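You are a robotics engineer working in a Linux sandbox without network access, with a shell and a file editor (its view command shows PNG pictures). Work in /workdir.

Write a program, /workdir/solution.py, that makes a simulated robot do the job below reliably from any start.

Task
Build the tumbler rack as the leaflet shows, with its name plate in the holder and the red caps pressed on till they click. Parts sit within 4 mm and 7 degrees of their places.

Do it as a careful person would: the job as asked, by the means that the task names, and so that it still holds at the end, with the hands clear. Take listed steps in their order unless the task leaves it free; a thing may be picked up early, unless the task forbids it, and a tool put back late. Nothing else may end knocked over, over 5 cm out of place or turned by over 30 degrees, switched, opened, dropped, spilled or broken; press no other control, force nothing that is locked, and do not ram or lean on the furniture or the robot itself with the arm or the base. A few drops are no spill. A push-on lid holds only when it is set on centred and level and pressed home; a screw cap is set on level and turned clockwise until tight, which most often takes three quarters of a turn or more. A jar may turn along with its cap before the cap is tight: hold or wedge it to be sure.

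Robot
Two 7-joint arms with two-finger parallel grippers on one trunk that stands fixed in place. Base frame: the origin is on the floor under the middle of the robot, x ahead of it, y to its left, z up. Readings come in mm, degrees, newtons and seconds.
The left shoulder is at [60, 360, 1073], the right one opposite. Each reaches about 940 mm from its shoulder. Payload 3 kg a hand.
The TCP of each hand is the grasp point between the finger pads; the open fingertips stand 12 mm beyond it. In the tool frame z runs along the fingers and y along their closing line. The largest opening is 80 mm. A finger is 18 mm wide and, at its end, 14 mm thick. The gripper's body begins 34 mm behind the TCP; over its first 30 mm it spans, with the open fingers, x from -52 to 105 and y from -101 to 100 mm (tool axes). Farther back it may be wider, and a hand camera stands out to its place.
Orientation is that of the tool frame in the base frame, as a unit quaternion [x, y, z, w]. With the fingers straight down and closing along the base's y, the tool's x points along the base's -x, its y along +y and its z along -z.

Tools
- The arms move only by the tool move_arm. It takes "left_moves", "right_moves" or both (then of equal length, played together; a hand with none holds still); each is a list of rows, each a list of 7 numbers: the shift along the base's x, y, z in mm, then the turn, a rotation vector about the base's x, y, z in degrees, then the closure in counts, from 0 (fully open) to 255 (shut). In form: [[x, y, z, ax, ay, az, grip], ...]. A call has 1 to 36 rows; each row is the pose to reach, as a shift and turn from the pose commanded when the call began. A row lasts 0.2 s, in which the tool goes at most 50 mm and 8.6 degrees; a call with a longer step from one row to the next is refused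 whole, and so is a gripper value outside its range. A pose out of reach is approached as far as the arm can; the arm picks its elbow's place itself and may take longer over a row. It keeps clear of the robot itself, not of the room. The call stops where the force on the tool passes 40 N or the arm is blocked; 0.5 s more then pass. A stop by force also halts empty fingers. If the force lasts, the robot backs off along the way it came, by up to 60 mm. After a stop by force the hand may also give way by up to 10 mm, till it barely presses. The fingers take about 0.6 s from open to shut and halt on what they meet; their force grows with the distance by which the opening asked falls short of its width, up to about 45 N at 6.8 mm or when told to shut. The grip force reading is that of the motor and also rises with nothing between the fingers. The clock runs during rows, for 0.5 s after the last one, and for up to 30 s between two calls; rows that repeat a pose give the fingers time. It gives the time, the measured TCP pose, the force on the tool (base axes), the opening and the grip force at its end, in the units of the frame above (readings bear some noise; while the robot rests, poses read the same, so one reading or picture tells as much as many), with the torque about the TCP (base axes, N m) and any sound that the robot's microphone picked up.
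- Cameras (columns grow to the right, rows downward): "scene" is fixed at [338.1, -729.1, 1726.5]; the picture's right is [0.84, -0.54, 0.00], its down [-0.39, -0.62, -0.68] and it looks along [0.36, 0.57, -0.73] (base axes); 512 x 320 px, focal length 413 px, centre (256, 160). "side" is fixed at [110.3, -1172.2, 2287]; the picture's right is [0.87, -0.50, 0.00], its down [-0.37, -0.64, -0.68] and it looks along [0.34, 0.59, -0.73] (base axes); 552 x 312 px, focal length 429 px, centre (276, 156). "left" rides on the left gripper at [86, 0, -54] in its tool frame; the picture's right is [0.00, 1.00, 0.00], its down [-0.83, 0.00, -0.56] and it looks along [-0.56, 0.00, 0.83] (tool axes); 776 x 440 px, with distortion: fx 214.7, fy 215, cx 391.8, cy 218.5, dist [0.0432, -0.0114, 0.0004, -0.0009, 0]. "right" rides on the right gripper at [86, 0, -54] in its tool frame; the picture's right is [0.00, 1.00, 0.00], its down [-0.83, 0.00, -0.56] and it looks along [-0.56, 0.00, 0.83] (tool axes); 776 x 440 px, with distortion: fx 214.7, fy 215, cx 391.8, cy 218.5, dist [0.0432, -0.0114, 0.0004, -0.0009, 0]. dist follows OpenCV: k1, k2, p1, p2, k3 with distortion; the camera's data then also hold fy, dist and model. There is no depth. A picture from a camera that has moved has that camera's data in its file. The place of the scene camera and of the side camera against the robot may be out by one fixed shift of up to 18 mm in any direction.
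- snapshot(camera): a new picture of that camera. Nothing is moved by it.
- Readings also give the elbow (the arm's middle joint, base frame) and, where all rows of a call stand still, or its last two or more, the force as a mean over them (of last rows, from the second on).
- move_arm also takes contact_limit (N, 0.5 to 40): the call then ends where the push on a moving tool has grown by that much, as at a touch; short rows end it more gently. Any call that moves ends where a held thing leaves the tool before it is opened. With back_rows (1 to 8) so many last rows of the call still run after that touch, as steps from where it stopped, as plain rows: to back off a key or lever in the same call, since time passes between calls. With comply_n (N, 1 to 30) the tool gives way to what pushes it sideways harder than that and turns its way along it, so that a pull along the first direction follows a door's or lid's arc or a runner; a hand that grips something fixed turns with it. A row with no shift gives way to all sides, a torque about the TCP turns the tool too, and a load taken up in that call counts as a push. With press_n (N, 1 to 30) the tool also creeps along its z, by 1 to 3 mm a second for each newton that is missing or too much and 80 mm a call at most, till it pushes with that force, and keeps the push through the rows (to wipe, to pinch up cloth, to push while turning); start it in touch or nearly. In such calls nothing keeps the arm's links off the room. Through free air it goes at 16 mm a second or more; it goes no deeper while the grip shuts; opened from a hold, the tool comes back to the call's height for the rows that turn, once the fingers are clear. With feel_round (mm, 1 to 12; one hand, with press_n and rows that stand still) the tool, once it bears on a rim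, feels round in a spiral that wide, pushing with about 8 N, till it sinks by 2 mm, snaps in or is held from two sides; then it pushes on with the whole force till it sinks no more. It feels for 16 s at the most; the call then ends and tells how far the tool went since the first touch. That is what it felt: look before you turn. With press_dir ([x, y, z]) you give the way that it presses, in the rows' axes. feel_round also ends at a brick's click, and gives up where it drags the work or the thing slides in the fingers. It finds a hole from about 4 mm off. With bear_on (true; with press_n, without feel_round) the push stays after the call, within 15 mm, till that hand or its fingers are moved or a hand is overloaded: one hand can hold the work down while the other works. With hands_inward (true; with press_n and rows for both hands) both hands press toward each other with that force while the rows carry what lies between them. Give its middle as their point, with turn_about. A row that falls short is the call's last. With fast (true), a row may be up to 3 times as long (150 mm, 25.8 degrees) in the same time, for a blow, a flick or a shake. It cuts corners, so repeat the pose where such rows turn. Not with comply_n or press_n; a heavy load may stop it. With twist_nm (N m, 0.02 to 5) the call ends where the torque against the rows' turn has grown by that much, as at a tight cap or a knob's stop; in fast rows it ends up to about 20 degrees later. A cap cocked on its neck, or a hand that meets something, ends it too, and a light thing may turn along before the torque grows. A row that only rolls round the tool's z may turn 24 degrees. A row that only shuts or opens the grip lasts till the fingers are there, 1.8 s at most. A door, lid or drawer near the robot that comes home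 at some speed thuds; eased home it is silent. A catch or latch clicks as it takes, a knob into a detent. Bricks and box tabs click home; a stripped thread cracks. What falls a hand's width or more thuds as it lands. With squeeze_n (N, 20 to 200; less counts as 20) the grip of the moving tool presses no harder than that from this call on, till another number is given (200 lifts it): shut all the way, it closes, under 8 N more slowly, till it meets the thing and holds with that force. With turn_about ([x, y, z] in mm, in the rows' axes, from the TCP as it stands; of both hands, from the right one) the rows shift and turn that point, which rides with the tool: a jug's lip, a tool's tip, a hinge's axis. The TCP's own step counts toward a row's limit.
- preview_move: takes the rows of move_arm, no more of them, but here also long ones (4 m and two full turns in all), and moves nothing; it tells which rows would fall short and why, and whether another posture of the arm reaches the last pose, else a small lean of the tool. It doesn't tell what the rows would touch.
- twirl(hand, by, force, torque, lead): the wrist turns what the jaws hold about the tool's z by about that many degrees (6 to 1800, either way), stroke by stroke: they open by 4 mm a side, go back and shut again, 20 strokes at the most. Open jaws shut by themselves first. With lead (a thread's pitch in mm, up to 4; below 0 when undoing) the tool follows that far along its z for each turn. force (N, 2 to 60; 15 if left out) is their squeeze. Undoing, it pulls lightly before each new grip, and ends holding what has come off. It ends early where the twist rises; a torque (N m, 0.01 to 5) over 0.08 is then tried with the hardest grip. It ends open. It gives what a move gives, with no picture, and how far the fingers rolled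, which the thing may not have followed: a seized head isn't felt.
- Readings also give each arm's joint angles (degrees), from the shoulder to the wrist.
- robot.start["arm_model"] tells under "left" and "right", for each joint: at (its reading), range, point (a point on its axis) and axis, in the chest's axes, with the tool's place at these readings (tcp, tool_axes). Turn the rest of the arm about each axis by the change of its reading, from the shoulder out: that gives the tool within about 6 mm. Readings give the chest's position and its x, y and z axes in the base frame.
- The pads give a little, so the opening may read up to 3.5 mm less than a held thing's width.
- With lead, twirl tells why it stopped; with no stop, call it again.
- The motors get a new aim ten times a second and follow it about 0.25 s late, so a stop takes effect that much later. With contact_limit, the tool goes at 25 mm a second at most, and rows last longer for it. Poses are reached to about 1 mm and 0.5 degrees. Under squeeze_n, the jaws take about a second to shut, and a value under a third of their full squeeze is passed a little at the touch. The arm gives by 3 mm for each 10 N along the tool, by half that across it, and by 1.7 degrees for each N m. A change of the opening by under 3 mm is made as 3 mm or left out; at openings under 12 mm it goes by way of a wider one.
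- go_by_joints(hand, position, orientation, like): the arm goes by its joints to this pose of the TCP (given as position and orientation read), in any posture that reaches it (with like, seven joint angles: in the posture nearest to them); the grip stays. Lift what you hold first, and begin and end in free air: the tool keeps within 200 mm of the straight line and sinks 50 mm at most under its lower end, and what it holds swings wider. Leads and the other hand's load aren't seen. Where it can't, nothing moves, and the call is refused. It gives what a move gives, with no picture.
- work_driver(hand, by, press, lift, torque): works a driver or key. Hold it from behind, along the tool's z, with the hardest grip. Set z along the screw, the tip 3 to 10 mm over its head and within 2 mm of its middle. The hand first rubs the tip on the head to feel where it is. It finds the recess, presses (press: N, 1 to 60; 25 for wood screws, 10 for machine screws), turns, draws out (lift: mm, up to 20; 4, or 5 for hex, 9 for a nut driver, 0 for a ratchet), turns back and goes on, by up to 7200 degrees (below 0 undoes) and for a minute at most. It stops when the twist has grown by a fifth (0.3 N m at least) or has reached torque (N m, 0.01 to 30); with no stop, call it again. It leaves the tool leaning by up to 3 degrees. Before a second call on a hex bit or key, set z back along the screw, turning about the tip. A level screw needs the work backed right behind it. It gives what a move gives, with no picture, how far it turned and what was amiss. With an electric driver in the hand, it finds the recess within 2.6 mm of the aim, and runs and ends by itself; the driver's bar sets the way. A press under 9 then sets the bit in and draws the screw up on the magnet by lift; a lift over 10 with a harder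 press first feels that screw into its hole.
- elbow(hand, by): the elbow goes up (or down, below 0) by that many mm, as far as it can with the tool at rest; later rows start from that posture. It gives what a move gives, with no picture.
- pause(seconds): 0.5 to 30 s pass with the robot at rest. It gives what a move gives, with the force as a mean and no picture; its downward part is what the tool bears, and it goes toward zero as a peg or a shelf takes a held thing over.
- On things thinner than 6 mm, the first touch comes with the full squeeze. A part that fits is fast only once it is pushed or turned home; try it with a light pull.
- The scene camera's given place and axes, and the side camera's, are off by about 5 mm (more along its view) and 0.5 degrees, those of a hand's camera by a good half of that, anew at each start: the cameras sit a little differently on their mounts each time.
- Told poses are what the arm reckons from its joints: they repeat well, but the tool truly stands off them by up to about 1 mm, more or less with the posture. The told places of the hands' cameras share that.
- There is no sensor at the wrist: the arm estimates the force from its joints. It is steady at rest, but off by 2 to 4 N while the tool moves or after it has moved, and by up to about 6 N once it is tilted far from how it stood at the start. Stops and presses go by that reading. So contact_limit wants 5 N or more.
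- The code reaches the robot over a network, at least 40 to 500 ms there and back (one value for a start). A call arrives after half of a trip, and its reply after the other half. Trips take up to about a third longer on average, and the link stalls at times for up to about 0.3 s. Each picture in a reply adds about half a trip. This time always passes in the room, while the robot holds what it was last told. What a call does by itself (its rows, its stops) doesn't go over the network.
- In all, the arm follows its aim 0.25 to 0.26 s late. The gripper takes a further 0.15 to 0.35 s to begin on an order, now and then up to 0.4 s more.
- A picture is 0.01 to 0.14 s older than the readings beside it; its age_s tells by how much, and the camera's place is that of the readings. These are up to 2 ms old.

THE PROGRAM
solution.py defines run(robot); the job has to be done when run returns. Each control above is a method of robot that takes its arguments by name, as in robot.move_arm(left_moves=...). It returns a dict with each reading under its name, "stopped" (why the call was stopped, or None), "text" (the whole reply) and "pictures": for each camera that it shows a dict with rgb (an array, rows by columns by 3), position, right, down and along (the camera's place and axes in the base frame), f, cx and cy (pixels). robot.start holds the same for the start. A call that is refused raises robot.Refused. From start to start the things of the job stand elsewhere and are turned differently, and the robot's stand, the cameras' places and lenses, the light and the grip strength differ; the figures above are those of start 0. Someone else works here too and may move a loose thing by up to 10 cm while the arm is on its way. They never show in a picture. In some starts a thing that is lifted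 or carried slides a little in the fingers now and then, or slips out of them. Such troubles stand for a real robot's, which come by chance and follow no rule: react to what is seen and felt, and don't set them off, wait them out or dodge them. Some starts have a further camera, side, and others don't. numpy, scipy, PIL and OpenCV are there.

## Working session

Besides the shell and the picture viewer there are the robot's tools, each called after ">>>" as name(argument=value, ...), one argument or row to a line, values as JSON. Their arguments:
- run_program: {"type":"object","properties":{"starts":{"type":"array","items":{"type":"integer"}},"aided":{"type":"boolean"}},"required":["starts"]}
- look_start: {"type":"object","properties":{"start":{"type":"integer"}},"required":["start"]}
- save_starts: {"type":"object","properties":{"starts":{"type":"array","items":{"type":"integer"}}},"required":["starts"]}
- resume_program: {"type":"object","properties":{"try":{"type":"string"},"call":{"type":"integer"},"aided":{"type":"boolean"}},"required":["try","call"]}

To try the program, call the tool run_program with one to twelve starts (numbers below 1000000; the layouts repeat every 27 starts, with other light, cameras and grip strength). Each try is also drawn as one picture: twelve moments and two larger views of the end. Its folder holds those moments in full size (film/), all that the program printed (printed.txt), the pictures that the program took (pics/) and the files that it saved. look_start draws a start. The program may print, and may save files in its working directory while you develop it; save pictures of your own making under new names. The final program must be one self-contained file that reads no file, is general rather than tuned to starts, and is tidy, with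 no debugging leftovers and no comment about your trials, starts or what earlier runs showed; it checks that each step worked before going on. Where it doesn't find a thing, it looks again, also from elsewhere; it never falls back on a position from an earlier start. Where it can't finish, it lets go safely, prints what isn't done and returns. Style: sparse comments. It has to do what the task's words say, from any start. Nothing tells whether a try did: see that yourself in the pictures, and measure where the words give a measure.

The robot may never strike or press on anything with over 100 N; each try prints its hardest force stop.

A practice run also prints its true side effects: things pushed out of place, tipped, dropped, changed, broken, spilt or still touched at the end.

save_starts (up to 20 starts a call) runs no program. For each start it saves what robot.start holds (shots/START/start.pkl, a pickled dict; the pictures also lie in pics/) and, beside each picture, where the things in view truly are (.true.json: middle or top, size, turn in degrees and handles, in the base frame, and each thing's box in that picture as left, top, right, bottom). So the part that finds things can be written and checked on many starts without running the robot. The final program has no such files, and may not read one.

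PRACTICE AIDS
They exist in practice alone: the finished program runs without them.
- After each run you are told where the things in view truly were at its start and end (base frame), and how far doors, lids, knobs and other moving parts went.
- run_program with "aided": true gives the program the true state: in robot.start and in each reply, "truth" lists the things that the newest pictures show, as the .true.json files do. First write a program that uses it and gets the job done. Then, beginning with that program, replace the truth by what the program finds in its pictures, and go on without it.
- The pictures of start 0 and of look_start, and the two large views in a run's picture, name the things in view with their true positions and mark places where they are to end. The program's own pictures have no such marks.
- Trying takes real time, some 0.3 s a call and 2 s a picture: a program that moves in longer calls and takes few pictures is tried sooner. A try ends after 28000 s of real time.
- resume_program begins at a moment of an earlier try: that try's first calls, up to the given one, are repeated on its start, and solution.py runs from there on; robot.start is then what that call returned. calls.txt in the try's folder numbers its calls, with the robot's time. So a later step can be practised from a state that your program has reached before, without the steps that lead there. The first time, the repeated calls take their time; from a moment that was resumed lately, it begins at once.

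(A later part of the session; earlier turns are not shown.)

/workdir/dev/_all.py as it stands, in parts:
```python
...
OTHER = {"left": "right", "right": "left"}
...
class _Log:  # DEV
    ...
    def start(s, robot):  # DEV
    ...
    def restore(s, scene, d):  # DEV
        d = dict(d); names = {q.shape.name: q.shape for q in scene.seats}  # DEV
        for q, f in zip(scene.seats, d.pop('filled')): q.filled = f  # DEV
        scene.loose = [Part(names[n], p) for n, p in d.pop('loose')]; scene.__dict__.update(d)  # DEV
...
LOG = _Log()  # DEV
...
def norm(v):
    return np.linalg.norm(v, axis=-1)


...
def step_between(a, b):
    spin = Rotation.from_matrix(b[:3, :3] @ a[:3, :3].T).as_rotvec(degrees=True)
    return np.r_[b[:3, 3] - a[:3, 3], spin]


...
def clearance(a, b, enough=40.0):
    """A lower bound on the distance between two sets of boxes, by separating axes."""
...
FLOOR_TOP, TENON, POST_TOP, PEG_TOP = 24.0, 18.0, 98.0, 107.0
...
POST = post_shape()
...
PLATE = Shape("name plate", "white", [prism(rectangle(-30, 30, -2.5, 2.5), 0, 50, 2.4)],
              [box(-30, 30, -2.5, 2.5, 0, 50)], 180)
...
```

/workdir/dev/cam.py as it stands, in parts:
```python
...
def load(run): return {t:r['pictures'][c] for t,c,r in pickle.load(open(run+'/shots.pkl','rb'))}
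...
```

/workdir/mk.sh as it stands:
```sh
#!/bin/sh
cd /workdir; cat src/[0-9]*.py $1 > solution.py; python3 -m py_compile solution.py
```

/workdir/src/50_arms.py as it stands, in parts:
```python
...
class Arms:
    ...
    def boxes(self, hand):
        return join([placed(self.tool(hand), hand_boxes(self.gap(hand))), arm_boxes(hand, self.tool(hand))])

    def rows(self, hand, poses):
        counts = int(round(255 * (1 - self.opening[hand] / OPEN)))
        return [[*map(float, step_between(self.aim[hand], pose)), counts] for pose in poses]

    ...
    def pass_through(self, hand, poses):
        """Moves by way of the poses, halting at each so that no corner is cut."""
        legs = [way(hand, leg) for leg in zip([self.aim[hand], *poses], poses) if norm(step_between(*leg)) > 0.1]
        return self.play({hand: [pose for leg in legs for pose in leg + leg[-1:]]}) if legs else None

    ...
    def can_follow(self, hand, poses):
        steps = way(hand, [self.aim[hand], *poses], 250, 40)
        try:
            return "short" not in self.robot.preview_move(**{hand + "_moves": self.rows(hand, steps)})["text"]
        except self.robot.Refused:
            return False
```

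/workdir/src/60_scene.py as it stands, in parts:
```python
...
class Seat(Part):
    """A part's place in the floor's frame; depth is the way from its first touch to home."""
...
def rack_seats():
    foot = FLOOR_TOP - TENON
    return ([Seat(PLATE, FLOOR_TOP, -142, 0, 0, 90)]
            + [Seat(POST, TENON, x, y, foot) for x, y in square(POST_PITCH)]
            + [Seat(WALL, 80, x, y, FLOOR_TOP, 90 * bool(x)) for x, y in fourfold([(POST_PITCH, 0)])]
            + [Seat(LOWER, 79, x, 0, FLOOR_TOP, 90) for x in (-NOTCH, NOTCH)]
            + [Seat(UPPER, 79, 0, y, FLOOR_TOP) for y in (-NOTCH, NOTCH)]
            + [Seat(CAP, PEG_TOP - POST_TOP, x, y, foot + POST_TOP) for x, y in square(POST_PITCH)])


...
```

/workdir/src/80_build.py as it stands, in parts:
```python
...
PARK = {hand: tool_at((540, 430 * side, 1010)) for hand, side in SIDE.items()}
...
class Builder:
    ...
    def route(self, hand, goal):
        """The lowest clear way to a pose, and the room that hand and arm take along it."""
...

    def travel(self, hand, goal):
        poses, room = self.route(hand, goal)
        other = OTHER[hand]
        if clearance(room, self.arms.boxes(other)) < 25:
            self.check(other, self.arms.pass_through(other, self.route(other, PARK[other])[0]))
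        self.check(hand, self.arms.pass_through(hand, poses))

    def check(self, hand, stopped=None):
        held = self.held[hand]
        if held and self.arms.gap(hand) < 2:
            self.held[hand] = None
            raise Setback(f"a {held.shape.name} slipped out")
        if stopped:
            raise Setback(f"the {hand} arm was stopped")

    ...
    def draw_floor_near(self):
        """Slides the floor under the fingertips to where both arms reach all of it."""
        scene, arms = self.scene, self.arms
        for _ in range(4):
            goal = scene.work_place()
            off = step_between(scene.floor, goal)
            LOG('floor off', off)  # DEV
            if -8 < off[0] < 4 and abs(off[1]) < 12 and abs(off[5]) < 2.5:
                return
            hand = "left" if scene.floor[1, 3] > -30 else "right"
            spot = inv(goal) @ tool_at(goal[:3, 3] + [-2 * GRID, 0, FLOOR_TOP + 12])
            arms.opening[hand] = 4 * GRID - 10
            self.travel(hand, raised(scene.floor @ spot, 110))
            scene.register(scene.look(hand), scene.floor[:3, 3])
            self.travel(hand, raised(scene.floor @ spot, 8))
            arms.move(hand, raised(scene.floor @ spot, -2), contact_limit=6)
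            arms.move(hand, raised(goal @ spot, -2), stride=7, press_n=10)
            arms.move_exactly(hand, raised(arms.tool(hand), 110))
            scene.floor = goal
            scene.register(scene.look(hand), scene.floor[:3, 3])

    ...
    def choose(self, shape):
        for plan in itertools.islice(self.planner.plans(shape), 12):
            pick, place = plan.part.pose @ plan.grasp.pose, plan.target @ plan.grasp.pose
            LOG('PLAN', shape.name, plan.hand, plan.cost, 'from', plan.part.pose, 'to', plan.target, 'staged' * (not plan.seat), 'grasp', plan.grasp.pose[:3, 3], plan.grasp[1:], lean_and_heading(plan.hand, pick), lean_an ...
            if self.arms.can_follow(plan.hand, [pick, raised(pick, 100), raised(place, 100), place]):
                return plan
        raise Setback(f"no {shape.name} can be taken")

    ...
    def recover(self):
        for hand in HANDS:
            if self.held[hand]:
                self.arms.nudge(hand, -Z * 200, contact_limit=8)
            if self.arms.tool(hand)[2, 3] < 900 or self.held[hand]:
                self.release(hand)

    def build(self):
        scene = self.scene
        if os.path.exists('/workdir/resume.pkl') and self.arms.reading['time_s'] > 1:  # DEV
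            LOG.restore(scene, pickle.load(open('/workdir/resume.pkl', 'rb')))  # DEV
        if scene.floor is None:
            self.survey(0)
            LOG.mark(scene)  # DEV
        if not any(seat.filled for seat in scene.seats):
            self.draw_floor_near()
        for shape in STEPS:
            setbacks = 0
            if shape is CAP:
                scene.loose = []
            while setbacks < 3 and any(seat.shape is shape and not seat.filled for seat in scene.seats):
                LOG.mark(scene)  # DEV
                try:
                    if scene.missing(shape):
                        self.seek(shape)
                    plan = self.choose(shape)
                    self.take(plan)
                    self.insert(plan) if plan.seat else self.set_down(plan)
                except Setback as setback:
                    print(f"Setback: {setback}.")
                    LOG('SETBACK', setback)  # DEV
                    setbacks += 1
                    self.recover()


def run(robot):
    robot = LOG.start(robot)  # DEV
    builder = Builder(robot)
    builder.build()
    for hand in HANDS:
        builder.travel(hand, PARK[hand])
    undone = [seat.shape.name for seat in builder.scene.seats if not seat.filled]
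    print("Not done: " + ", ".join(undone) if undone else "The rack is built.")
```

```bash
cd /workdir; grep -v "^PLAN" runs/009_start17/log.txt | sed -n '28,400p' | cut -c1-215 | grep -v "  view" | head -120
```

```text
  found corner post [ 865.1 -191.6  749.2] yaw -0.2 tilt 0.1 0.86 602 0.98
  found corner post [ 952.2 -322.7  739.8] yaw -93.5 tilt 0.2 0.82 515 0.95
  found corner post [ 864.1 -424.8  740.5] yaw 6.9 tilt 0.2 0.79 536 0.97
  found corner post [ 946.3 -395.4  740.1] yaw -99.1 tilt 0.3 0.78 513 0.96
  found post cap [ 760.7 -304.8  748.4] yaw -4.3 tilt 0.0 0.89 146 0.97
  found post cap [ 774.7 -191.7  748.4] yaw 5.7 tilt 0.0 0.91 149 0.97
  found post cap [ 797.6 -406.6  748.8] yaw -3.1 tilt 0.0 0.87 112 0.97
  found post cap [ 774.8 -253.6  748.3] yaw -2.7 tilt 0.0 0.86 152 0.98
MARK 11 55 s real
floor off [-55.4 -33.7   0.    0.    0.    4.1]
      #12 t38 l 10 [686.3  44.  886. ] [-0. -0. -4.] err [-0.5  0.1  0.4  0.2 -0.   0. ] F [ 0.4 -0.3 -2.3] gap 68.00 q [24 39  3 90 -3 52 24]  
  register left 0.86 659 [-0.1 -0.1  0.3 -0.  -0.1  0. ]
      #14 t41 l 5 [686.1  43.9 784. ] [-0. -0. -4.] err [ 0.3 -0.2  0.3  0.2 -0.  -0. ] F [ 0.5 -0.3 -2.1] gap 68.00 q [24 49  3 88 -3 43 25]  
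      #15 t43 l 1 [686.1  43.9 774. ] [-0. -0. -4.] err [ 0.2 -0.   3.4  0.2 -0.  -0. ] F [-1.  -1.6 -0.9] gap 68.00 q [24 50  3 88 -3 42 24] {'contact_limit': 6} stopped in row 1 (left hand): the force on the tool 
      #16 t46 l 10 [630.7   7.5 774. ] [ 0. -0.  0.] err [ 3.4 -0.4  3.4  0.  -0.3 -0.2] F [ 4.   0.4 10.7] gap 68.30 q [30 46  2 96 -3 38 33] {'press_n': 10} 
      #17 t48 l 3 [634.1   7.1 887.4] [-0. -0. -0.] err [-3.7  0.8 -7.8 -0.5  0.3 -0. ] F [0.7 0.1 0.1] gap 68.00 q [29 34  3 99 -2 47 32]  
  register left 0.87 649 [ 4.4  3.6  0.1 -0.1 -0.1  2.8]
floor off [-4.4 -3.6  0.   0.   0.  -2.8]
      #19 t50 l 2 [635.1   9.2 886. ] [ 0. -0.  3.] err [ 0.6 -0.3  0.1  0.2  0.   0.1] F [-1.   1.4 -2.3] gap 68.00 q [29 34  2 98 -2 48 36]  
  register left 0.87 659 [ 0.2  0.2  0.2  0.  -0.   0. ]
      #21 t52 l 5 [635.3   9.4 784. ] [ 0. -0.  3.] err [-0.3 -0.6 -0.2  0.2  0.   0. ] F [-0.6  0.  -0.8] gap 68.00 q [30 45  2 96 -2 39 36]  
      #22 t54 l 1 [635.3   9.4 774. ] [ 0. -0.  3.] err [ 0.3 -1.2  3.4  0.  -0.1 -0.1] F [-1.8 -1.9  2.3] gap 67.90 q [30 46  2 96 -2 38 36] {'contact_limit': 6} 
      #23 t55 l 1 [630.7   7.5 774. ] [ 0. -0.  0.] err [ 3.6  0.4  3.3  0.  -0.5  0.7] F [ 3.5 -0.1 13.1] gap 67.80 q [29 46  2 96 -3 38 34] {'press_n': 10} 
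      #24 t57 l 3 [634.3   7.9 887.3] [ 0. -0.  1.] err [-4.4  1.1 -8.7  0.2  0.6 -0.2] F [ 0.4 -1.9 -1.5] gap 68.00 q [29 34  3 99 -2 47 34]  
  register left 0.87 644 [ 0.5  4.6  0.1 -0.1 -0.1  2.6]
floor off [-0.5 -4.6  0.   0.   0.  -2.6]
      #26 t59 l 2 [631.3  10.4 886. ] [ 0. -0.  3.] err [ 0.3 -0.1 -0.2  0.  -0.2 -0.3] F [ 2.1 -0.5  0.6] gap 68.00 q [29 33  3 99 -2 47 35]  
  register left 0.88 657 [ 0.3 -0.2  0.  -0.  -0.1 -0. ]
      #28 t62 l 5 [631.5  10.3 784. ] [ 0. -0.  3.] err [ 0.3 -0.7  0.5  0.  -0.2 -0.2] F [-0.5 -1.8 -1.6] gap 68.00 q [30 44  2 98 -3 38 35]  
      #29 t63 l 1 [631.5  10.3 774. ] [ 0. -0.  3.] err [ 0.3 -0.3  3.5  0.1 -0.1 -0.2] F [ 0.3  0.4 -1. ] gap 68.00 q [30 45  2 97 -3 38 36] {'contact_limit': 6} stopped in row 1 (left hand): the force on the tool 
      #30 t64 l 1 [630.7   7.5 774. ] [ 0. -0.  0.] err [ 0.9  0.2  3.4  0.  -0.1  0.5] F [-7.4  2.6 13.3] gap 68.30 q [29 45  3 97 -3 38 34] {'press_n': 10} 
      #31 t66 l 3 [631.6   7.7 887.4] [ 0. -0.  0.] err [-1.   0.1 -7.7 -0.5  0.2 -0.1] F [ 0.6 -0.6 -1.7] gap 68.00 q [28 34  4 99 -2 47 33]  
  register left 0.87 649 [ 1.8  3.8  0.  -0.1 -0.   2.5]
floor off [-1.8 -3.8  0.   0.   0.  -2.5]
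      #33 t68 l 2 [632.6   9.7 886. ] [ 0. -0.  3.] err [ 0.3 -0.1  0.1  0.3  0.2 -0.2] F [ 1.   0.6 -1.9] gap 68.00 q [29 34  3 98 -2 48 35]  
  register left 0.87 659 [-0.2  0.1  0.  -0.   0.  -0. ]
      #35 t71 l 5 [632.3   9.7 784. ] [ 0. -0.  2.] err [ 0.2 -0.   0.2  0.1  0.  -0.2] F [-0.8 -0.9 -2. ] gap 68.00 q [29 44  2 97 -3 38 36]  
      #36 t73 l 1 [632.3   9.7 774. ] [ 0. -0.  2.] err [ 0.2 -0.1  3.3  0.1  0.  -0.2] F [ 0.7 -0.2 -1.2] gap 68.00 q [29 45  2 97 -3 38 36] {'contact_limit': 6} stopped in row 1 (left hand): the force on the tool 
      #37 t74 l 1 [630.7   7.5 774. ] [ 0. -0.  0.] err [ 1.9 -0.3  3.4  0.  -0.3  0.5] F [-1.2  1.  14.1] gap 67.90 q [29 46  3 97 -3 38 34] {'press_n': 10} 
      #38 t75 l 3 [632.6   7.2 887.4] [ 0. -0.  0.] err [-2.1  0.3 -8.4 -0.   0.3 -0.1] F [ 0.7 -0.7 -2.3] gap 68.00 q [29 34  3 99 -3 47 34]  
  register left 0.87 647 [ 1.3  4.2 -0.2 -0.1 -0.   2.5]
MARK 39 126 s real
      #41 t80 r 14 [ 685.  -285.2  845.1] [-0. -0. 90.] err [ 0.4  0.3  0.9 -0.3 -0.   0.1] F [-2.1 -1.2  0.1] gap 20.90 q [ -7  32  14 109 -12  40 -75]  
  confirm True name plate 0.92 96 1.00 [-0.3  1.2 -0.1  0.2  0.2 -0.2]
  confirm False post cap 0.45 11 1.00 [ 0.3 -0.2  0.  -0.1 -0.  -0. ]
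      #43 t83 r 2 [ 684.9 -284.1  818.1] [ 0.  0. 90.] err [ 0.2 -0.4  0.4 -0.   0.2  0.2] F [-0.5 -1.4  0.7] gap 20.90 q [ -6  36  14 109 -13  37 -75]  
      #44 t85 r 2 [ 684.9 -284.1  790. ] [ 0.  0. 90.] err [ 0.   0.5 -0.3 -0.1  0.1 -0.2] F [-0.9 -0.8 -0.9] gap 20.90 q [ -6  39  13 108 -14  35 -74] {'contact_limit': 8} 
      #45 t86 r 1 [ 684.9 -283.9  789.9] [ 0.  0. 90.] err [ 0.1  0.1 -0.1 -0.1  0.  -0.2] F [-0.9 -0.9 -1. ] gap 4.60 q [ -6  39  13 108 -14  35 -74]  
      #46 t88 r 3 [ 684.9 -283.9  817.9] [ 0.  0. 90.] err [-0.  -0.1  0.5  0.   0.1 -0.1] F [-2.1  0.5 -2.8] gap 4.60 q [ -6  36  14 109 -13  37 -74]  
      #47 t92 l 12 [ 540.  430. 1010.] [ 0. -0.  0.] err [ 0.4  0.3  0.8 -0.1  0.1 -0. ] F [ 0.  -1.2 -0.3] gap 68.00 q [  3  -6 -11 135  -2  51  -7]  
      #48 t96 r 16 [ 677.7 -130.2  817.8] [-0.  0.  2.] err [-0.5  0.1 -0.5 -0.2 -0.1  0.3] F [-0.3 -0.5 -1.5] gap 4.60 q [ 21  39  -1 102   0  40  18]  
      #50 t100 l 16 [677.   59.8 850.5] [-30.  -0. -90.] err [-0.5 -0.  -0.2  0.   0.1 -0.2] F [-0.6 -1.6  0.1] gap 79.90 q [  8  38  15 102  34  35 -98]  
  register left 0.87 679 [ 0.3 -0.9 -0.2  0.1 -0.  -0.2]
  register right 0.88 460 [-0.4  1.   0.2 -0.1  0.1  0.1]
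  held 0.76 [75.1 78.3] 158 [-0.1  0.1 -0.7 -0.2 -1.4  0.2] [0.4 0.4 0.4 0.2 0.7 0.5]
      #53 t104 r 2 [ 678.4 -129.9  810.3] [-0.  2.  3.] err [ 0.4  0.6  0.5 -0.  -0.2  0.2] F [-1.4 -0.7 -0.1] gap 4.60 q [ 21  40   0 100   1  41  17]  
      #54 t106 r 2 [ 678.4 -129.9  778.3] [-0.  2.  3.] err [ 0.1  0.1 10.4 -0.   0.4  0.2] F [-1.7 -1.   0.7] gap 4.60 q [21 43  0 99  1 40 17] {'contact_limit': 10} stopped in row 2 (right hand): the force on the 
  lowered [-0.1  0.1  7.4 -0.   0.4  0.2]
      #55 t108 r 2 [ 678.5 -129.8  817.3] [-0.  2.  3.] err [ 0.  -0.2 -0.8 -0.   0.1 -0. ] F [-1.2 -0.8 -0.9] gap 4.60 q [21 40  0 99  1 43 17]  
      #56 t109 r 2 [ 678.3 -129.9  817. ] [-0.  1.  3.] err [-0.1 -0.3  0.2 -0.1 -0.1 -0.3] F [-1.7 -0.9 -1.6] gap 4.60 q [ 21  40   0 100   1  42  18]  
      #58 t111 l 2 [677.1  59.6 851.2] [-30.  -0. -90.] err [-0.4  0.8  0.4  0.   0.2 -0. ] F [-0.1 -1.1  1.3] gap 79.90 q [  8  38  15 102  34  35 -98]  
  register left 0.87 679 [ 0.4 -0.6  0.1  0.  -0.  -0.1]
  register right 0.87 461 [-0.7  0.6  0.2 -0.1  0.1 -0. ]
  held 0.72 [67.8 78.5] 157 [-0.2  0.  -0.9  0.1 -0.3 -0.1] [0.5 0.3 0.4 0.3 0.7 0.5]
      #61 t114 r 2 [ 677.7 -130.1  809.6] [-0.  2.  2.] err [-0.1  0.3  0.2  0.4 -0.1 -0.1] F [-0.9 -1.2  0.5] gap 4.60 q [ 20  40   0 100   1  42  17]  
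      #62 t116 r 2 [ 677.7 -130.1  777.6] [-0.  2.  2.] err [ 0.6 -0.  10.7 -0.1 -0.1 -0. ] F [-1.9 -0.7  0.2] gap 4.60 q [21 43  0 99  1 40 18] {'contact_limit': 10} stopped in row 2 (right hand): the force on the 
  lowered [ 0.7 -0.1  7.7 -0.1 -0.1 -0. ]
      #63 t118 r 2 [ 678.3 -130.1  816.6] [-0.  2.  2.] err [-0.5 -0.5 -0.4 -0.   0.1 -0. ] F [-1.3 -1.  -1.8] gap 4.60 q [ 21  40   0 100   1  42  18]  
      #64 t119 r 2 [ 677.7 -130.1  816.1] [-0.  2.  2.] err [ 0.2 -0.4  0.1 -0.2  0.  -0. ] F [-1.2 -1.  -1.7] gap 4.60 q [ 21  40   0 100   1  42  18]  
      #66 t121 l 2 [676.8  59.4 851.1] [-30.  -0. -90.] err [-0.1  1.   0.5  0.   0.2 -0. ] F [ 0.9 -0.9 -1.3] gap 79.90 q [  8  38  15 102  34  35 -98]  
  register left 0.88 680 [ 0.7 -1.2  0.1  0.1 -0.  -0.1]
  register right 0.86 459 [-0.5  0.7  0.2 -0.1  0.1 -0.1]
  held 0.70 [58.7 87.7] 157 [-0.4 -0.  -0.8 -0.1 -0.7  0. ] [0.4 0.3 0.4 0.2 0.4 0.5]
      #69 t125 r 2 [ 677.6 -130.6  808.8] [-0.  3.  2.] err [-0.9 -0.1  0.1  0.2  0.1  0.2] F [-1.  -1.8  0.5] gap 4.60 q [20 41  0 99  1 43 17]  
      #70 t127 r 2 [ 677.6 -130.6  776.8] [-0.  3.  2.] err [ 1.2 -0.1 11.9  0.2  0.   0.2] F [-1.2 -0.6  0.1] gap 4.60 q [20 43  0 98  1 41 17] {'contact_limit': 10} stopped in row 2 (right hand): the force on the 
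  lowered [1.2 0.  8.9 0.2 0.  0.2]
      #71 t128 r 2 [ 678.8 -130.7  815.8] [-0.  3.  2.] err [-0.8 -0.1 -1.1 -0.1  0.1  0. ] F [-0.9 -1.8 -1.6] gap 4.60 q [20 40  0 99  1 44 17]  
      #72 t130 r 2 [ 677.6 -130.6  815.4] [-0.  2.  2.] err [-0.5  0.5 -0.1 -0.4 -0.2 -0.3] F [-1.4 -1.  -0.6] gap 4.60 q [21 40  0 99  1 43 18]  
      #74 t132 l 2 [675.9  59.7 850.9] [-30.  -0. -90.] err [ 0.8  0.6  0.7  0.   0.2 -0. ] F [ 0.5 -2.  -0.5] gap 79.90 q [  8  38  15 102  34  35 -98]  
  register left 0.88 680 [ 0.4 -0.8  0.1  0.1 -0.   0.1]
  register right 0.87 456 [-0.6  0.6 -0.2 -0.1  0.1 -0.1]
  held 0.74 [69.1 81.6] 157 [ 0.3 -0.   1.2  0.1  1.   0.1] [0.4 0.3 0.4 0.3 0.5 0.5]
      #77 t135 r 2 [ 677.1 -130.7  809.6] [-0.  2.  2.] err [ 0.5 -0.4  0.7  0.1  0.4  0.1] F [-1.  -2.  -0.4] gap 4.60 q [ 20  40   0 100   1  42  17]  
      #78 t137 r 2 [ 677.1 -130.7  777.6] [-0.  2.  2.] err [-0.3 -0.1 10.6  0.2 -0.4  0.1] F [-0.9 -1.7  0.5] gap 4.60 q [ 20  42   0 100   1  39  18] {'contact_limit': 10} stopped in row 2 (right hand): the force 
  lowered [-0.   0.1  7.6  0.2 -0.4  0.1]
      #79 t139 r 2 [ 676.8 -130.8  816.6] [-0.  1.  2.] err [-0.2  0.2 -0.2 -0.1  0.1  0. ] F [-1.7 -1.3 -1.7] gap 4.60 q [ 20  39   0 101   1  41  18]  
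      #80 t140 r 2 [ 677.1 -130.8  816.6] [-0.  1.  2.] err [-0.4  0.3 -0.2  0.1 -0.2  0.1] F [-1.7 -0.9 -1.3] gap 4.60 q [ 20  39   0 101   1  41  18]  
      #82 t142 l 2 [675.9  59.5 850.8] [-30.  -0. -90.] err [-0.2  1.   0.6  0.   0.2 -0. ] F [-0.2 -1.2 -1.5] gap 79.90 q [  8  38  15 103  34  35 -98]  
  register left 0.88 680 [ 0.3 -0.5  0.1  0.1 -0.  -0. ]
  register right 0.87 463 [-0.5  0.7  0.2 -0.   0.   0. ]
  held 0.70 [60.5 84. ] 157 [-0.1  0.  -0.7 -0.1 -0.5 -0.1] [0.4 0.3 0.4 0.2 0.5 0.5]
      #85 t145 r 2 [ 677.1 -130.5  809.1] [-0.  2.  2.] err [ 0.2 -0.1 -0.2  0.1  0.5 -0.4] F [-1.5  0.4  0. ] gap 4.60 q [20 41  0 99  1 43 18]  
      #86 t147 r 2 [ 677.1 -130.5  777.1] [-0.  2.  2.] err [-0.  -0.1 11.2 -0.4 -0.   0.2] F [-1.  -0.9 -0.1] gap 4.60 q [20 43  0 99  0 40 18] {'contact_limit': 10} stopped in row 2 (right hand): the force on the 
  lowered [-0.  -0.3  8.2 -0.4 -0.   0.2]
      #87 t149 r 2 [ 677.1 -130.6  816.1] [-1.  2.  2.] err [ 0.   0.2  0.2 -0.   0.   0. ] F [-0.7 -1.  -1.1] gap 4.60 q [ 20  40   0 100   0  43  18]  
      #88 t150 r 1 [ 677.1 -130.5  816.1] [-1.  2.  2.] err [ 0.   0.1  0.2 -0.   0.   0. ] F [-1.2 -1.1 -1.1] gap 17.60 q [ 20  40   0 100   0  43  18]  
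      #89 t152 r 4 [ 677.1 -130.4  886.3] [-1.  2.  2.] err [-0.5 -0.2 -0.9  0.1 -0.2 -0. ] F [-0.1 -1.7 -2.4] gap 17.60 q [ 20  32   0 100   0  49  18]  
  register right 0.85 658 [-0.2 -0.2  0.1 -0.1  0.   0. ]
  inspect name plate 0.95 80 1.00 [0.4 0.5 6.  0.1 0.4 0.5]
SETBACK a name plate is not in its place
      #91 t155 r 1 [ 677.  -130.5  886. ] [-1.  2.  2.] err [-0.2 -0.   0.6  0.1 -0.2 -0. ] F [-0.6 -2.2 -2.7] gap 30.70 q [ 20  32   0 100   0  49  18]  
      #92 t157 r 4 [ 676.7 -130.5  956.6] [-0.  2.  2.] err [ 0.1 -0.5 -0.5  0.  -0.   0. ] F [-1.5 -0.3 -3.6] gap 30.70 q [20 27  0 98  0 57 18]  
      #93 t158 l 1 [675.8  59.8 851. ] [-30.   0. -90.] err [-0.1  0.7  0.4  0.   0.1 -0. ] F [ 0.  -1.4  1.6] gap 79.90 q [  8  38  15 103  34  35 -98]  
      #94 t159 l 4 [675.7  60.5 921.4] [-30.   0. -90.] err [-0.2 -0.1 -0.4  0.1  0.1 -0.1] F [ 0.8 -1.2  0.4] gap 79.90 q [  8  31  15 103  32  40 -93]  
MARK 94 273 s real
      #96 t162 r 4 [ 676.4 -130.4  843. ] [0. 0. 3.] err [ 0.1 -0.8 -0.3  0.2 -0.  -0.2] F [-1.2 -0.4 -0.3] gap 20.60 q [ 20  36   0 102   0  42  18]  
  confirm True name plate 0.92 80 1.00 [ 1.   0.3  0.2  0.3 -0.7 -0.1]
      #98 t164 r 2 [ 676.9 -130.3  816.4] [ 0. -0.  3.] err [ 0.1 -0.1 -0.3 -0.   0.1 -0.1] F [-0.9 -1.  -0.9] gap 20.60 q [ 20  39   0 102   0  39  18]  
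      #99 t166 r 2 [ 676.9 -130.3  788.2] [ 0. -0.  3.] err [ 0.5  0.2  0.7 -0.  -0.   0.3] F [-1.6 -0.7 -0.7] gap 20.60 q [ 20  42   0 101   0  36  17] {'contact_limit': 8} 
      #100 t168 r 1 [ 677.  -130.3  788.4] [ 0. -0.  3.] err [ 0.4  0.1  0.4 -0.  -0.   0.2] F [-1.5 -1.  -0.8] gap 4.60 q [ 20  42   0 101   0  36  17]  
      #101 t170 r 3 [ 677.1 -130.2  816.5] [ 0. -0.  3.] err [-0.3 -0.2 -0.  -0.  -0.   0.2] F [-1.8 -2.1 -3.3] gap 4.60 q [ 20  39   0 102   0  39  17]  
      #102 t171 r 2 [ 676.4 -130.9  818.6] [ 0. -0.  2.] err [-0.3  0.4 -0.  -0.   0.   0.3] F [-1.2 -2.  -2.1] gap 4.60 q [ 20  38   0 102   0  40  18]  
      #104 t173 l 3 [675.5  59.5 851. ] [-30.  -0. -90.] err [-0.2  0.   0.1  0.   0.2 -0. ] F [ 0.  -1.  -1.3] gap 79.90 q [  8  38  16 103  34  34 -97]  
  register left 0.88 679 [ 0.8 -0.4 -0.1  0.1 -0.  -0. ]
  register right 0.87 470 [-0.9  0.7  0.3 -0.   0.  -0. ]
  held 0.77 [76.4 78.7] 159 [ 0.6 -0.1 -0.4 -0.1  0.5  0. ] [0.3 0.4 0.3 0.3 0.3 0.6]
      #107 t176 r 2 [ 676.4 -130.4  811.5] [-0. -0.  2.] err [ 0.5 -0.2  0.   0.1 -0.2 -0.1] F [-0.2 -0.1  0.9] gap 4.60 q [ 21  39   0 102   0  38  19]  
      #108 t179 r 2 [ 676.4 -130.4  779.5] [-0. -0.  2.] err [ 0.   0.5  9.3 -0.4  0.  -0.1] F [-1.7 -0.8  1.2] gap 4.60 q [ 21  42   0 101   0  37  19] {'contact_limit': 10} stopped in row 2 (right hand): the force
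  lowered [ 0.   0.2  6.3 -0.4  0.  -0.1]
      #109 t180 r 2 [ 676.4 -129.9  818.5] [-0. -0.  2.] err [-0.2 -0.2  0.2 -0.  -0.  -0. ] F [-0.5 -2.4 -2.2] gap 4.60 q [ 21  38   0 102   0  39  19]  
```

```bash
cd /workdir; python3 - <<'E'
import re
p='src/50_arms.py'; s=open(p).read()
s=s.replace('''        try:
            return "short" not in self.robot.preview_move(**{hand + "_moves": self.rows(hand, steps)})["text"]
        except self.robot.Refused:
            return False
''','''        try:
            text = self.robot.preview_move(**{hand + "_moves": self.rows(hand, steps)})["text"]
        except self.robot.Refused as refusal:
            LOG('  refused', refusal)  # DEV
            return False
        if "short" in text: LOG('  preview', len(steps), text[:600])  # DEV
        return "short" not in text
''')
open(p,'w').write(s)
p='src/60_scene.py'; s=open(p).read()
s=s.replace("Seat(PLATE, FLOOR_TOP, -142, 0, 0, 90)","Seat(PLATE, TENON, -142, 0, foot, 90)")
open(p,'w').write(s)
E
cat > /tmp/x.py <<'E'

def run(robot):
    robot = LOG.start(robot)
    b = Builder(robot)
    LOG.restore(b.scene, pickle.load(open('/workdir/resume.pkl', 'rb')))
    print(list(robot.start.keys()), robot.start.get('pictures', {}).keys())
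    for k in range(2):
        for shape in (PLATE, POST):
            try: b.choose(shape)
            except Setback as e: print(e)
        b.travel('left', PARK['left'])
E
cp runs/009_start15/m032.pkl resume.pkl; ./mk.sh /tmp/x.py
```

```text
(no output)
```

>>> resume_program(
  try="009_start15",
  call=32,
)

```text
start 15: the program ran to its end; ended at 59 s after 20 calls; force stops 0; side effects: none; picture: runs/010_start15/film.png
truly, at the start (base frame, mm): rack floor middle [776.0, 31.0, 752.0], turned -87.0 degrees; corner post middle [865.0, -192.0, 803.0], turned -90.0 degrees; corner post middle [804.0, -431.0, 793.0], turned 63.0 degrees; corner post middle [780.0, -370.0, 801.0], turned 136.0 degrees; corner post middle [940.0, -363.0, 793.0], turned 158.0 degrees; rack wall middle [777.0, 452.0, 788.0], turned -4.0 degrees; rack wall middle [775.0, 422.0, 788.0], turned -4.0 degrees; rack wall middle [773.0, 391.0, 788.0], turned -4.0 degrees; rack wall middle [770.0, 360.0, 788.0], turned -4.0 degrees; lower divider middle [768.0, 329.0, 787.0], turned -4.0 degrees; upper divider middle [763.0, 267.0, 787.0], turned -4.0 degrees; lower divider middle [766.0, 298.0, 787.0], turned -4.0 degrees; upper divider middle [761.0, 236.0, 787.0], turned -4.0 degrees; name plate middle [685.0, -285.0, 773.0], turned -90.0 degrees; post cap middle [766.0, -173.0, 755.0], turned 135.0 degrees; post cap middle [775.0, -254.0, 755.0], turned -90.0 degrees
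truly, at the end (base frame, mm): rack floor middle [694.0, 1.0, 752.0], turned -89.0 degrees; corner post middle [865.0, -192.0, 803.0], turned -90.0 degrees; corner post middle [804.0, -431.0, 793.0], turned 63.0 degrees; corner post middle [780.0, -370.0, 801.0], turned 136.0 degrees; corner post middle [940.0, -363.0, 793.0], turned 158.0 degrees; rack wall middle [777.0, 452.0, 788.0], turned -4.0 degrees; rack wall middle [775.0, 422.0, 788.0], turned -4.0 degrees; rack wall middle [773.0, 391.0, 788.0], turned -4.0 degrees; rack wall middle [770.0, 360.0, 788.0], turned -4.0 degrees; lower divider middle [768.0, 329.0, 787.0], turned -4.0 degrees; upper divider middle [763.0, 267.0, 787.0], turned -4.0 degrees; lower divider middle [766.0, 298.0, 787.0], turned -4.0 degrees; upper divider middle [761.0, 236.0, 787.0], turned -4.0 degrees; name plate middle [685.0, -285.0, 773.0], turned -90.0 degrees; post cap middle [766.0, -173.0, 755.0], turned 135.0 degrees; post cap middle [775.0, -254.0, 755.0], turned -90.0 degrees
['stopped', 'text', 'time_s', 'left_position', 'left_orientation', 'left_force', 'left_moment', 'left_finger_gap', 'left_finger_force', 'left_joint angles', 'left_elbow', 'right_position', 'right_orientation', 'right_force', 'right_moment', 'right_finger_gap', 'right_finger_force', 'right_joint angles', 'right_elbow', 'chest position', 'chest axes', 'taken', 'pictures', 'arm_model'] dict_keys(['left'])
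no name plate can be taken
no corner post can be taken
```

```bash
cd /workdir; cat runs/010_start15/log.txt | awk '!s[$0]++' | cut -c1-330 | sed -n '1,4p;9,16p;28,50p'
```

```text
PLAN name plate right 0.81 from [ 684.6 -285.3  747.9] yaw 90.2 tilt 0.1 to [558.7  -1.6 746. ] yaw 91.2 tilt 0.0  grasp [ 0.  0. 42.] (5, 21, 0.16666666666666666) [ 0.1 -0.1  0.  90.2] [ 0.   0.  -0.  91.2] 173.22 187.39
  preview 7 right hand would fall short: row 6, 7 (row 6: the arm would meet the other arm; short by 109.0 mm and 0.0 degrees; no clear posture reaches the last pose from here; it does with the tool turned by [1.0, -30.0, 0.0] degrees about the base axes)
PLAN name plate right 1.64 from [ 684.6 -285.3  747.9] yaw 90.2 tilt 0.1 to [558.7  -1.6 746. ] yaw 91.2 tilt 0.0  grasp [ 0.  0. 42.] (5, 21, 1.0) [10.1 -0.   0.  90.2] [10.   0.2 -0.  91.2] 175.70 204.64
  preview 7 right hand would fall short: row 6, 7 (row 6: the arm would meet the other arm; short by 87.0 mm and 0.0 degrees; no clear posture reaches the last pose from here; it does with the tool turned by [15.0, 0.0, 0.0] degrees about the base axes)
PLAN corner post right 5.44 from [ 864.7 -191.9  749.5] yaw 0.1 tilt 0.1 to [816.2 121.9 746. ] yaw 1.2 tilt 0.0  grasp [ 0.  0. 82.] (28, 50, 1.6666666666666667) [  0.  -49.9   0.    0.1] [  1.1 -50.    0.    1.2] 86.93 6.23
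  preview 6 right hand would fall short: row 4, 5, 6 (row 4: the arm would meet the other arm; short by 53.0 mm and 0.0 degrees; no clear posture reaches the last pose from here)
PLAN corner post right 5.82 from [ 864.7 -191.9  749.5] yaw 0.1 tilt 0.1 to [816.2 121.9 746. ] yaw 1.2 tilt 0.0  grasp [ 0.  0. 82.] (28, 50, 2.0) [  0.1 -59.9   0.    0.1] [  1.3 -60.    0.    1.2] 85.85 10.86
  preview 6 right hand would fall short: row 4, 5, 6 (row 4: the arm would meet the other arm; short by 88.0 mm and 0.0 degrees; no clear posture reaches the last pose from here)
PLAN corner post right 5.84 from [ 779.9 -369.9  747.8] yaw 136.8 tilt 0.1 to [816.2 121.9 746. ] yaw -178.8 tilt 0.0  grasp [ 0.  0. 82.] (28, 50, 3.0) [-41.  -43.7   0.  136.7] [  1.3 -60.    0.  181.2] 170.64 10.86
  preview 11 right hand would fall short: row 9, 10, 11 (row 9: the arm would meet the other arm; short by 167.0 mm and 17.0 degrees; no clear posture reaches the last pose from here)
PLAN corner post right 5.89 from [ 864.7 -191.9  749.5] yaw 0.1 tilt 0.1 to [816.2 121.9 746. ] yaw 1.2 tilt 0.0  grasp [ 0.  0. 82.] (28, 50, 3.0) [  0.1 -59.9   0.  180.1] [  1.3 -60.    0.  181.2] 85.85 10.86
  preview 11 right hand would fall short: row 7, 8, 9, 10, 11 (row 7: the arm would meet the other arm; short by 4.0 mm and 46.0 degrees; no clear posture reaches the last pose from here)
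PLAN corner post right 7.20 from [ 939.7 -362.2  739.7] yaw -112.6 tilt 0.0 to [816.2 121.9 746. ] yaw -88.8 tilt 0.0  grasp [ 0.  0. 82.] (28, 40, 2.666666666666667) [-19.2 -46.1   0.  -22.6] [  1.1 -50.    0.    1.2] 26.45 6.23
PLAN corner post right 7.28 from [ 939.7 -362.2  739.7] yaw -112.6 tilt 0.0 to [816.2 121.9 746. ] yaw -88.8 tilt 0.0  grasp [-0.  -3.8 83.2] (28, 44, 3.666666666666667) [-19.2 -46.1   0.  -22.6] [  1.1 -50.    0.    1.2] 30.13 9.57
  preview 6 right hand would fall short: row 5, 6 (row 5: the arm would meet the other arm; short by 249.0 mm and 12.0 degrees; no clear posture reaches the last pose from here)
      #17 t57 l 12 [ 540.  430. 1010.] [ 0. -0.  0.] err [ 0.  -0.4  0.5 -0.   0.1 -0.3] F [ 0.2 -1.4  3.1] gap 80.00 q [  4  -6 -12 135  -2  51  -7]  
      #20 t59 l 2 [ 540.  430. 1010.] [ 0. -0.  0.] err [ 0.1 -0.4  0.5  0.1  0.1 -0.3] F [ 0.3 -1.4  3.2] gap 80.00 q [  4  -6 -12 135  -2  51  -7]  
```

```bash
cd /workdir; rm -f resume.pkl; python3 - <<'E'
p='src/80_build.py'; s=open(p).read()
s=s.replace('''    def travel(self, hand, goal):
        poses, room = self.route(hand, goal)
        other = OTHER[hand]
        if clearance(room, self.arms.boxes(other)) < 25:
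            self.check(other, self.arms.pass_through(other, self.route(other, PARK[other])[0]))
''','''    def park(self, hand):
        if norm(step_between(self.arms.aim[hand], PARK[hand])) > 15:
            self.check(hand, self.arms.pass_through(hand, self.route(hand, PARK[hand])[0]))

    def travel(self, hand, goal):
        poses, room = self.route(hand, goal)
        if clearance(room, self.arms.boxes(OTHER[hand])) < 25:
            self.park(OTHER[hand])
''')
s=s.replace('''            if self.arms.can_follow(plan.hand, [pick''','''            self.park(OTHER[plan.hand])
            if self.arms.can_follow(plan.hand, [pick''')
s=s.replace("if -8 < off[0] < 4 and abs(off[1]) < 12 and abs(off[5]) < 2.5:","if -10 < off[0] < 6 and abs(off[1]) < 12 and abs(off[5]) < 6:")
s=s.replace('''                    self.recover()


def run''','''                    self.recover()
            if setbacks == 3:
                return


def run''')
s=s.replace("builder.travel(hand, PARK[hand])","builder.park(hand)")
open(p,'w').write(s)
E
./mk.sh
```

```text
(no output)
```

>>> run_program(
  starts=[15,17],
)

```text
start 15: the program ran to its end; ended at 423 s after 288 calls; force stops 0; side effects: none; picture: runs/011_start15/film.png
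truly, at the start (base frame, mm): rack floor middle [776.0, 31.0, 752.0], turned -87.0 degrees; corner post middle [865.0, -192.0, 803.0], turned -90.0 degrees; corner post middle [804.0, -431.0, 793.0], turned 63.0 degrees; corner post middle [780.0, -370.0, 801.0], turned 136.0 degrees; corner post middle [940.0, -363.0, 793.0], turned 158.0 degrees; rack wall middle [777.0, 452.0, 788.0], turned -4.0 degrees; rack wall middle [775.0, 422.0, 788.0], turned -4.0 degrees; rack wall middle [773.0, 391.0, 788.0], turned -4.0 degrees; rack wall middle [770.0, 360.0, 788.0], turned -4.0 degrees; lower divider middle [768.0, 329.0, 787.0], turned -4.0 degrees; upper divider middle [763.0, 267.0, 787.0], turned -4.0 degrees; lower divider middle [766.0, 298.0, 787.0], turned -4.0 degrees; upper divider middle [761.0, 236.0, 787.0], turned -4.0 degrees; name plate middle [685.0, -285.0, 773.0], turned -90.0 degrees; post cap middle [766.0, -173.0, 755.0], turned 135.0 degrees; post cap middle [775.0, -254.0, 755.0], turned -90.0 degrees
truly, at the end (base frame, mm): rack floor middle [692.0, 2.0, 752.0], turned -88.0 degrees; corner post middle [813.0, 124.0, 800.0], turned -88.0 degrees; corner post middle [577.0, 116.0, 800.0], turned 92.0 degrees; corner post middle [822.0, -111.0, 800.0], turned -177.0 degrees; corner post middle [586.0, -120.0, 800.0], turned -178.0 degrees; rack wall middle [582.0, -2.0, 804.0], turned -88.0 degrees; rack wall middle [696.0, 120.0, 804.0], turned 2.0 degrees; rack wall middle [704.0, -116.0, 804.0], turned 2.0 degrees; rack wall middle [818.0, 6.0, 804.0], turned -88.0 degrees; lower divider middle [739.0, 3.0, 803.0], turned -88.0 degrees; upper divider middle [763.0, 267.0, 787.0], turned -4.0 degrees; lower divider middle [661.0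, 0.0, 803.0], turned -88.0 degrees; upper divider middle [701.0, -37.0, 803.0], turned 2.0 degrees; name plate middle [557.0, -3.0, 771.0], turned -88.0 degrees; post cap middle [766.0, -173.0, 755.0], turned 135.0 degrees; post cap middle [775.0, -254.0, 755.0], turned -90.0 degrees
Setback: a upper divider is no longer where it was.
Setback: no upper divider can be taken.
Setback: no upper divider can be taken.
Setback: no upper divider can be taken.
Not done: upper divider, post cap, post cap, post cap, post cap

start 17: the program ran to its end; ended at 536 s after 275 calls; force stops 0; side effects: none; picture: runs/011_start17/film.png
truly, at the start (base frame, mm): rack floor middle [725.0, 34.0, 752.0], turned -4.0 degrees; corner post middle [865.0, -192.0, 803.0], turned -90.0 degrees; corner post middle [947.0, -395.0, 793.0], turned 171.0 degrees; corner post middle [952.0, -323.0, 793.0], turned 86.0 degrees; corner post middle [865.0, -425.0, 793.0], turned 97.0 degrees; rack wall middle [773.0, 449.0, 788.0], turned 1.0 degrees; rack wall middle [773.0, 418.0, 788.0], turned 1.0 degrees; rack wall middle [774.0, 387.0, 788.0], turned 1.0 degrees; rack wall middle [774.0, 356.0, 788.0], turned 1.0 degrees; lower divider middle [775.0, 325.0, 787.0], turned 1.0 degrees; upper divider middle [776.0, 263.0, 787.0], turned 1.0 degrees; lower divider middle [776.0, 294.0, 787.0], turned 1.0 degrees; upper divider middle [777.0, 232.0, 787.0], turned 1.0 degrees; name plate middle [685.0, -285.0, 773.0], turned -90.0 degrees; post cap middle [775.0, -192.0, 755.0], turned -90.0 degrees; post cap middle [775.0, -254.0, 755.0], turned -90.0 degrees
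truly, at the end (base frame, mm): rack floor middle [677.0, 5.0, 752.0], turned 0.0 degrees; corner post middle [795.0, 129.0, 800.0], turned -89.0 degrees; corner post middle [559.0, -106.0, 800.0], turned -179.0 degrees; corner post middle [558.0, 130.0, 800.0], turned 90.0 degrees; corner post middle [795.0, -106.0, 800.0], turned 90.0 degrees; rack wall middle [559.0, 13.0, 804.0], turned -90.0 degrees; rack wall middle [677.0, 130.0, 804.0], turned 0.0 degrees; rack wall middle [678.0, -106.0, 804.0], turned 0.0 degrees; rack wall middle [795.0, 12.0, 804.0], turned -90.0 degrees; lower divider middle [676.0, -27.0, 803.0], turned 0.0 degrees; upper divider middle [776.0, 264.0, 787.0], turned 1.0 degrees; lower divider middle [678.0, 52.0, 803.0], turned 0.0 degrees; upper divider middle [775.0, 177.0, 764.0], turned 1.0 degrees; name plate middle [678.0, -130.0, 771.0], turned -180.0 degrees; post cap middle [775.0, -192.0, 755.0], turned -90.0 degrees; post cap middle [775.0, -254.0, 755.0], turned -90.0 degrees
Setback: a name plate is not in its place.
Setback: a upper divider is no longer where it was.
Setback: a upper divider slipped out.
Setback: no upper divider can be taken.
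Setback: no upper divider can be taken.
Not done: upper divider, upper divider, post cap, post cap, post cap, post cap
```

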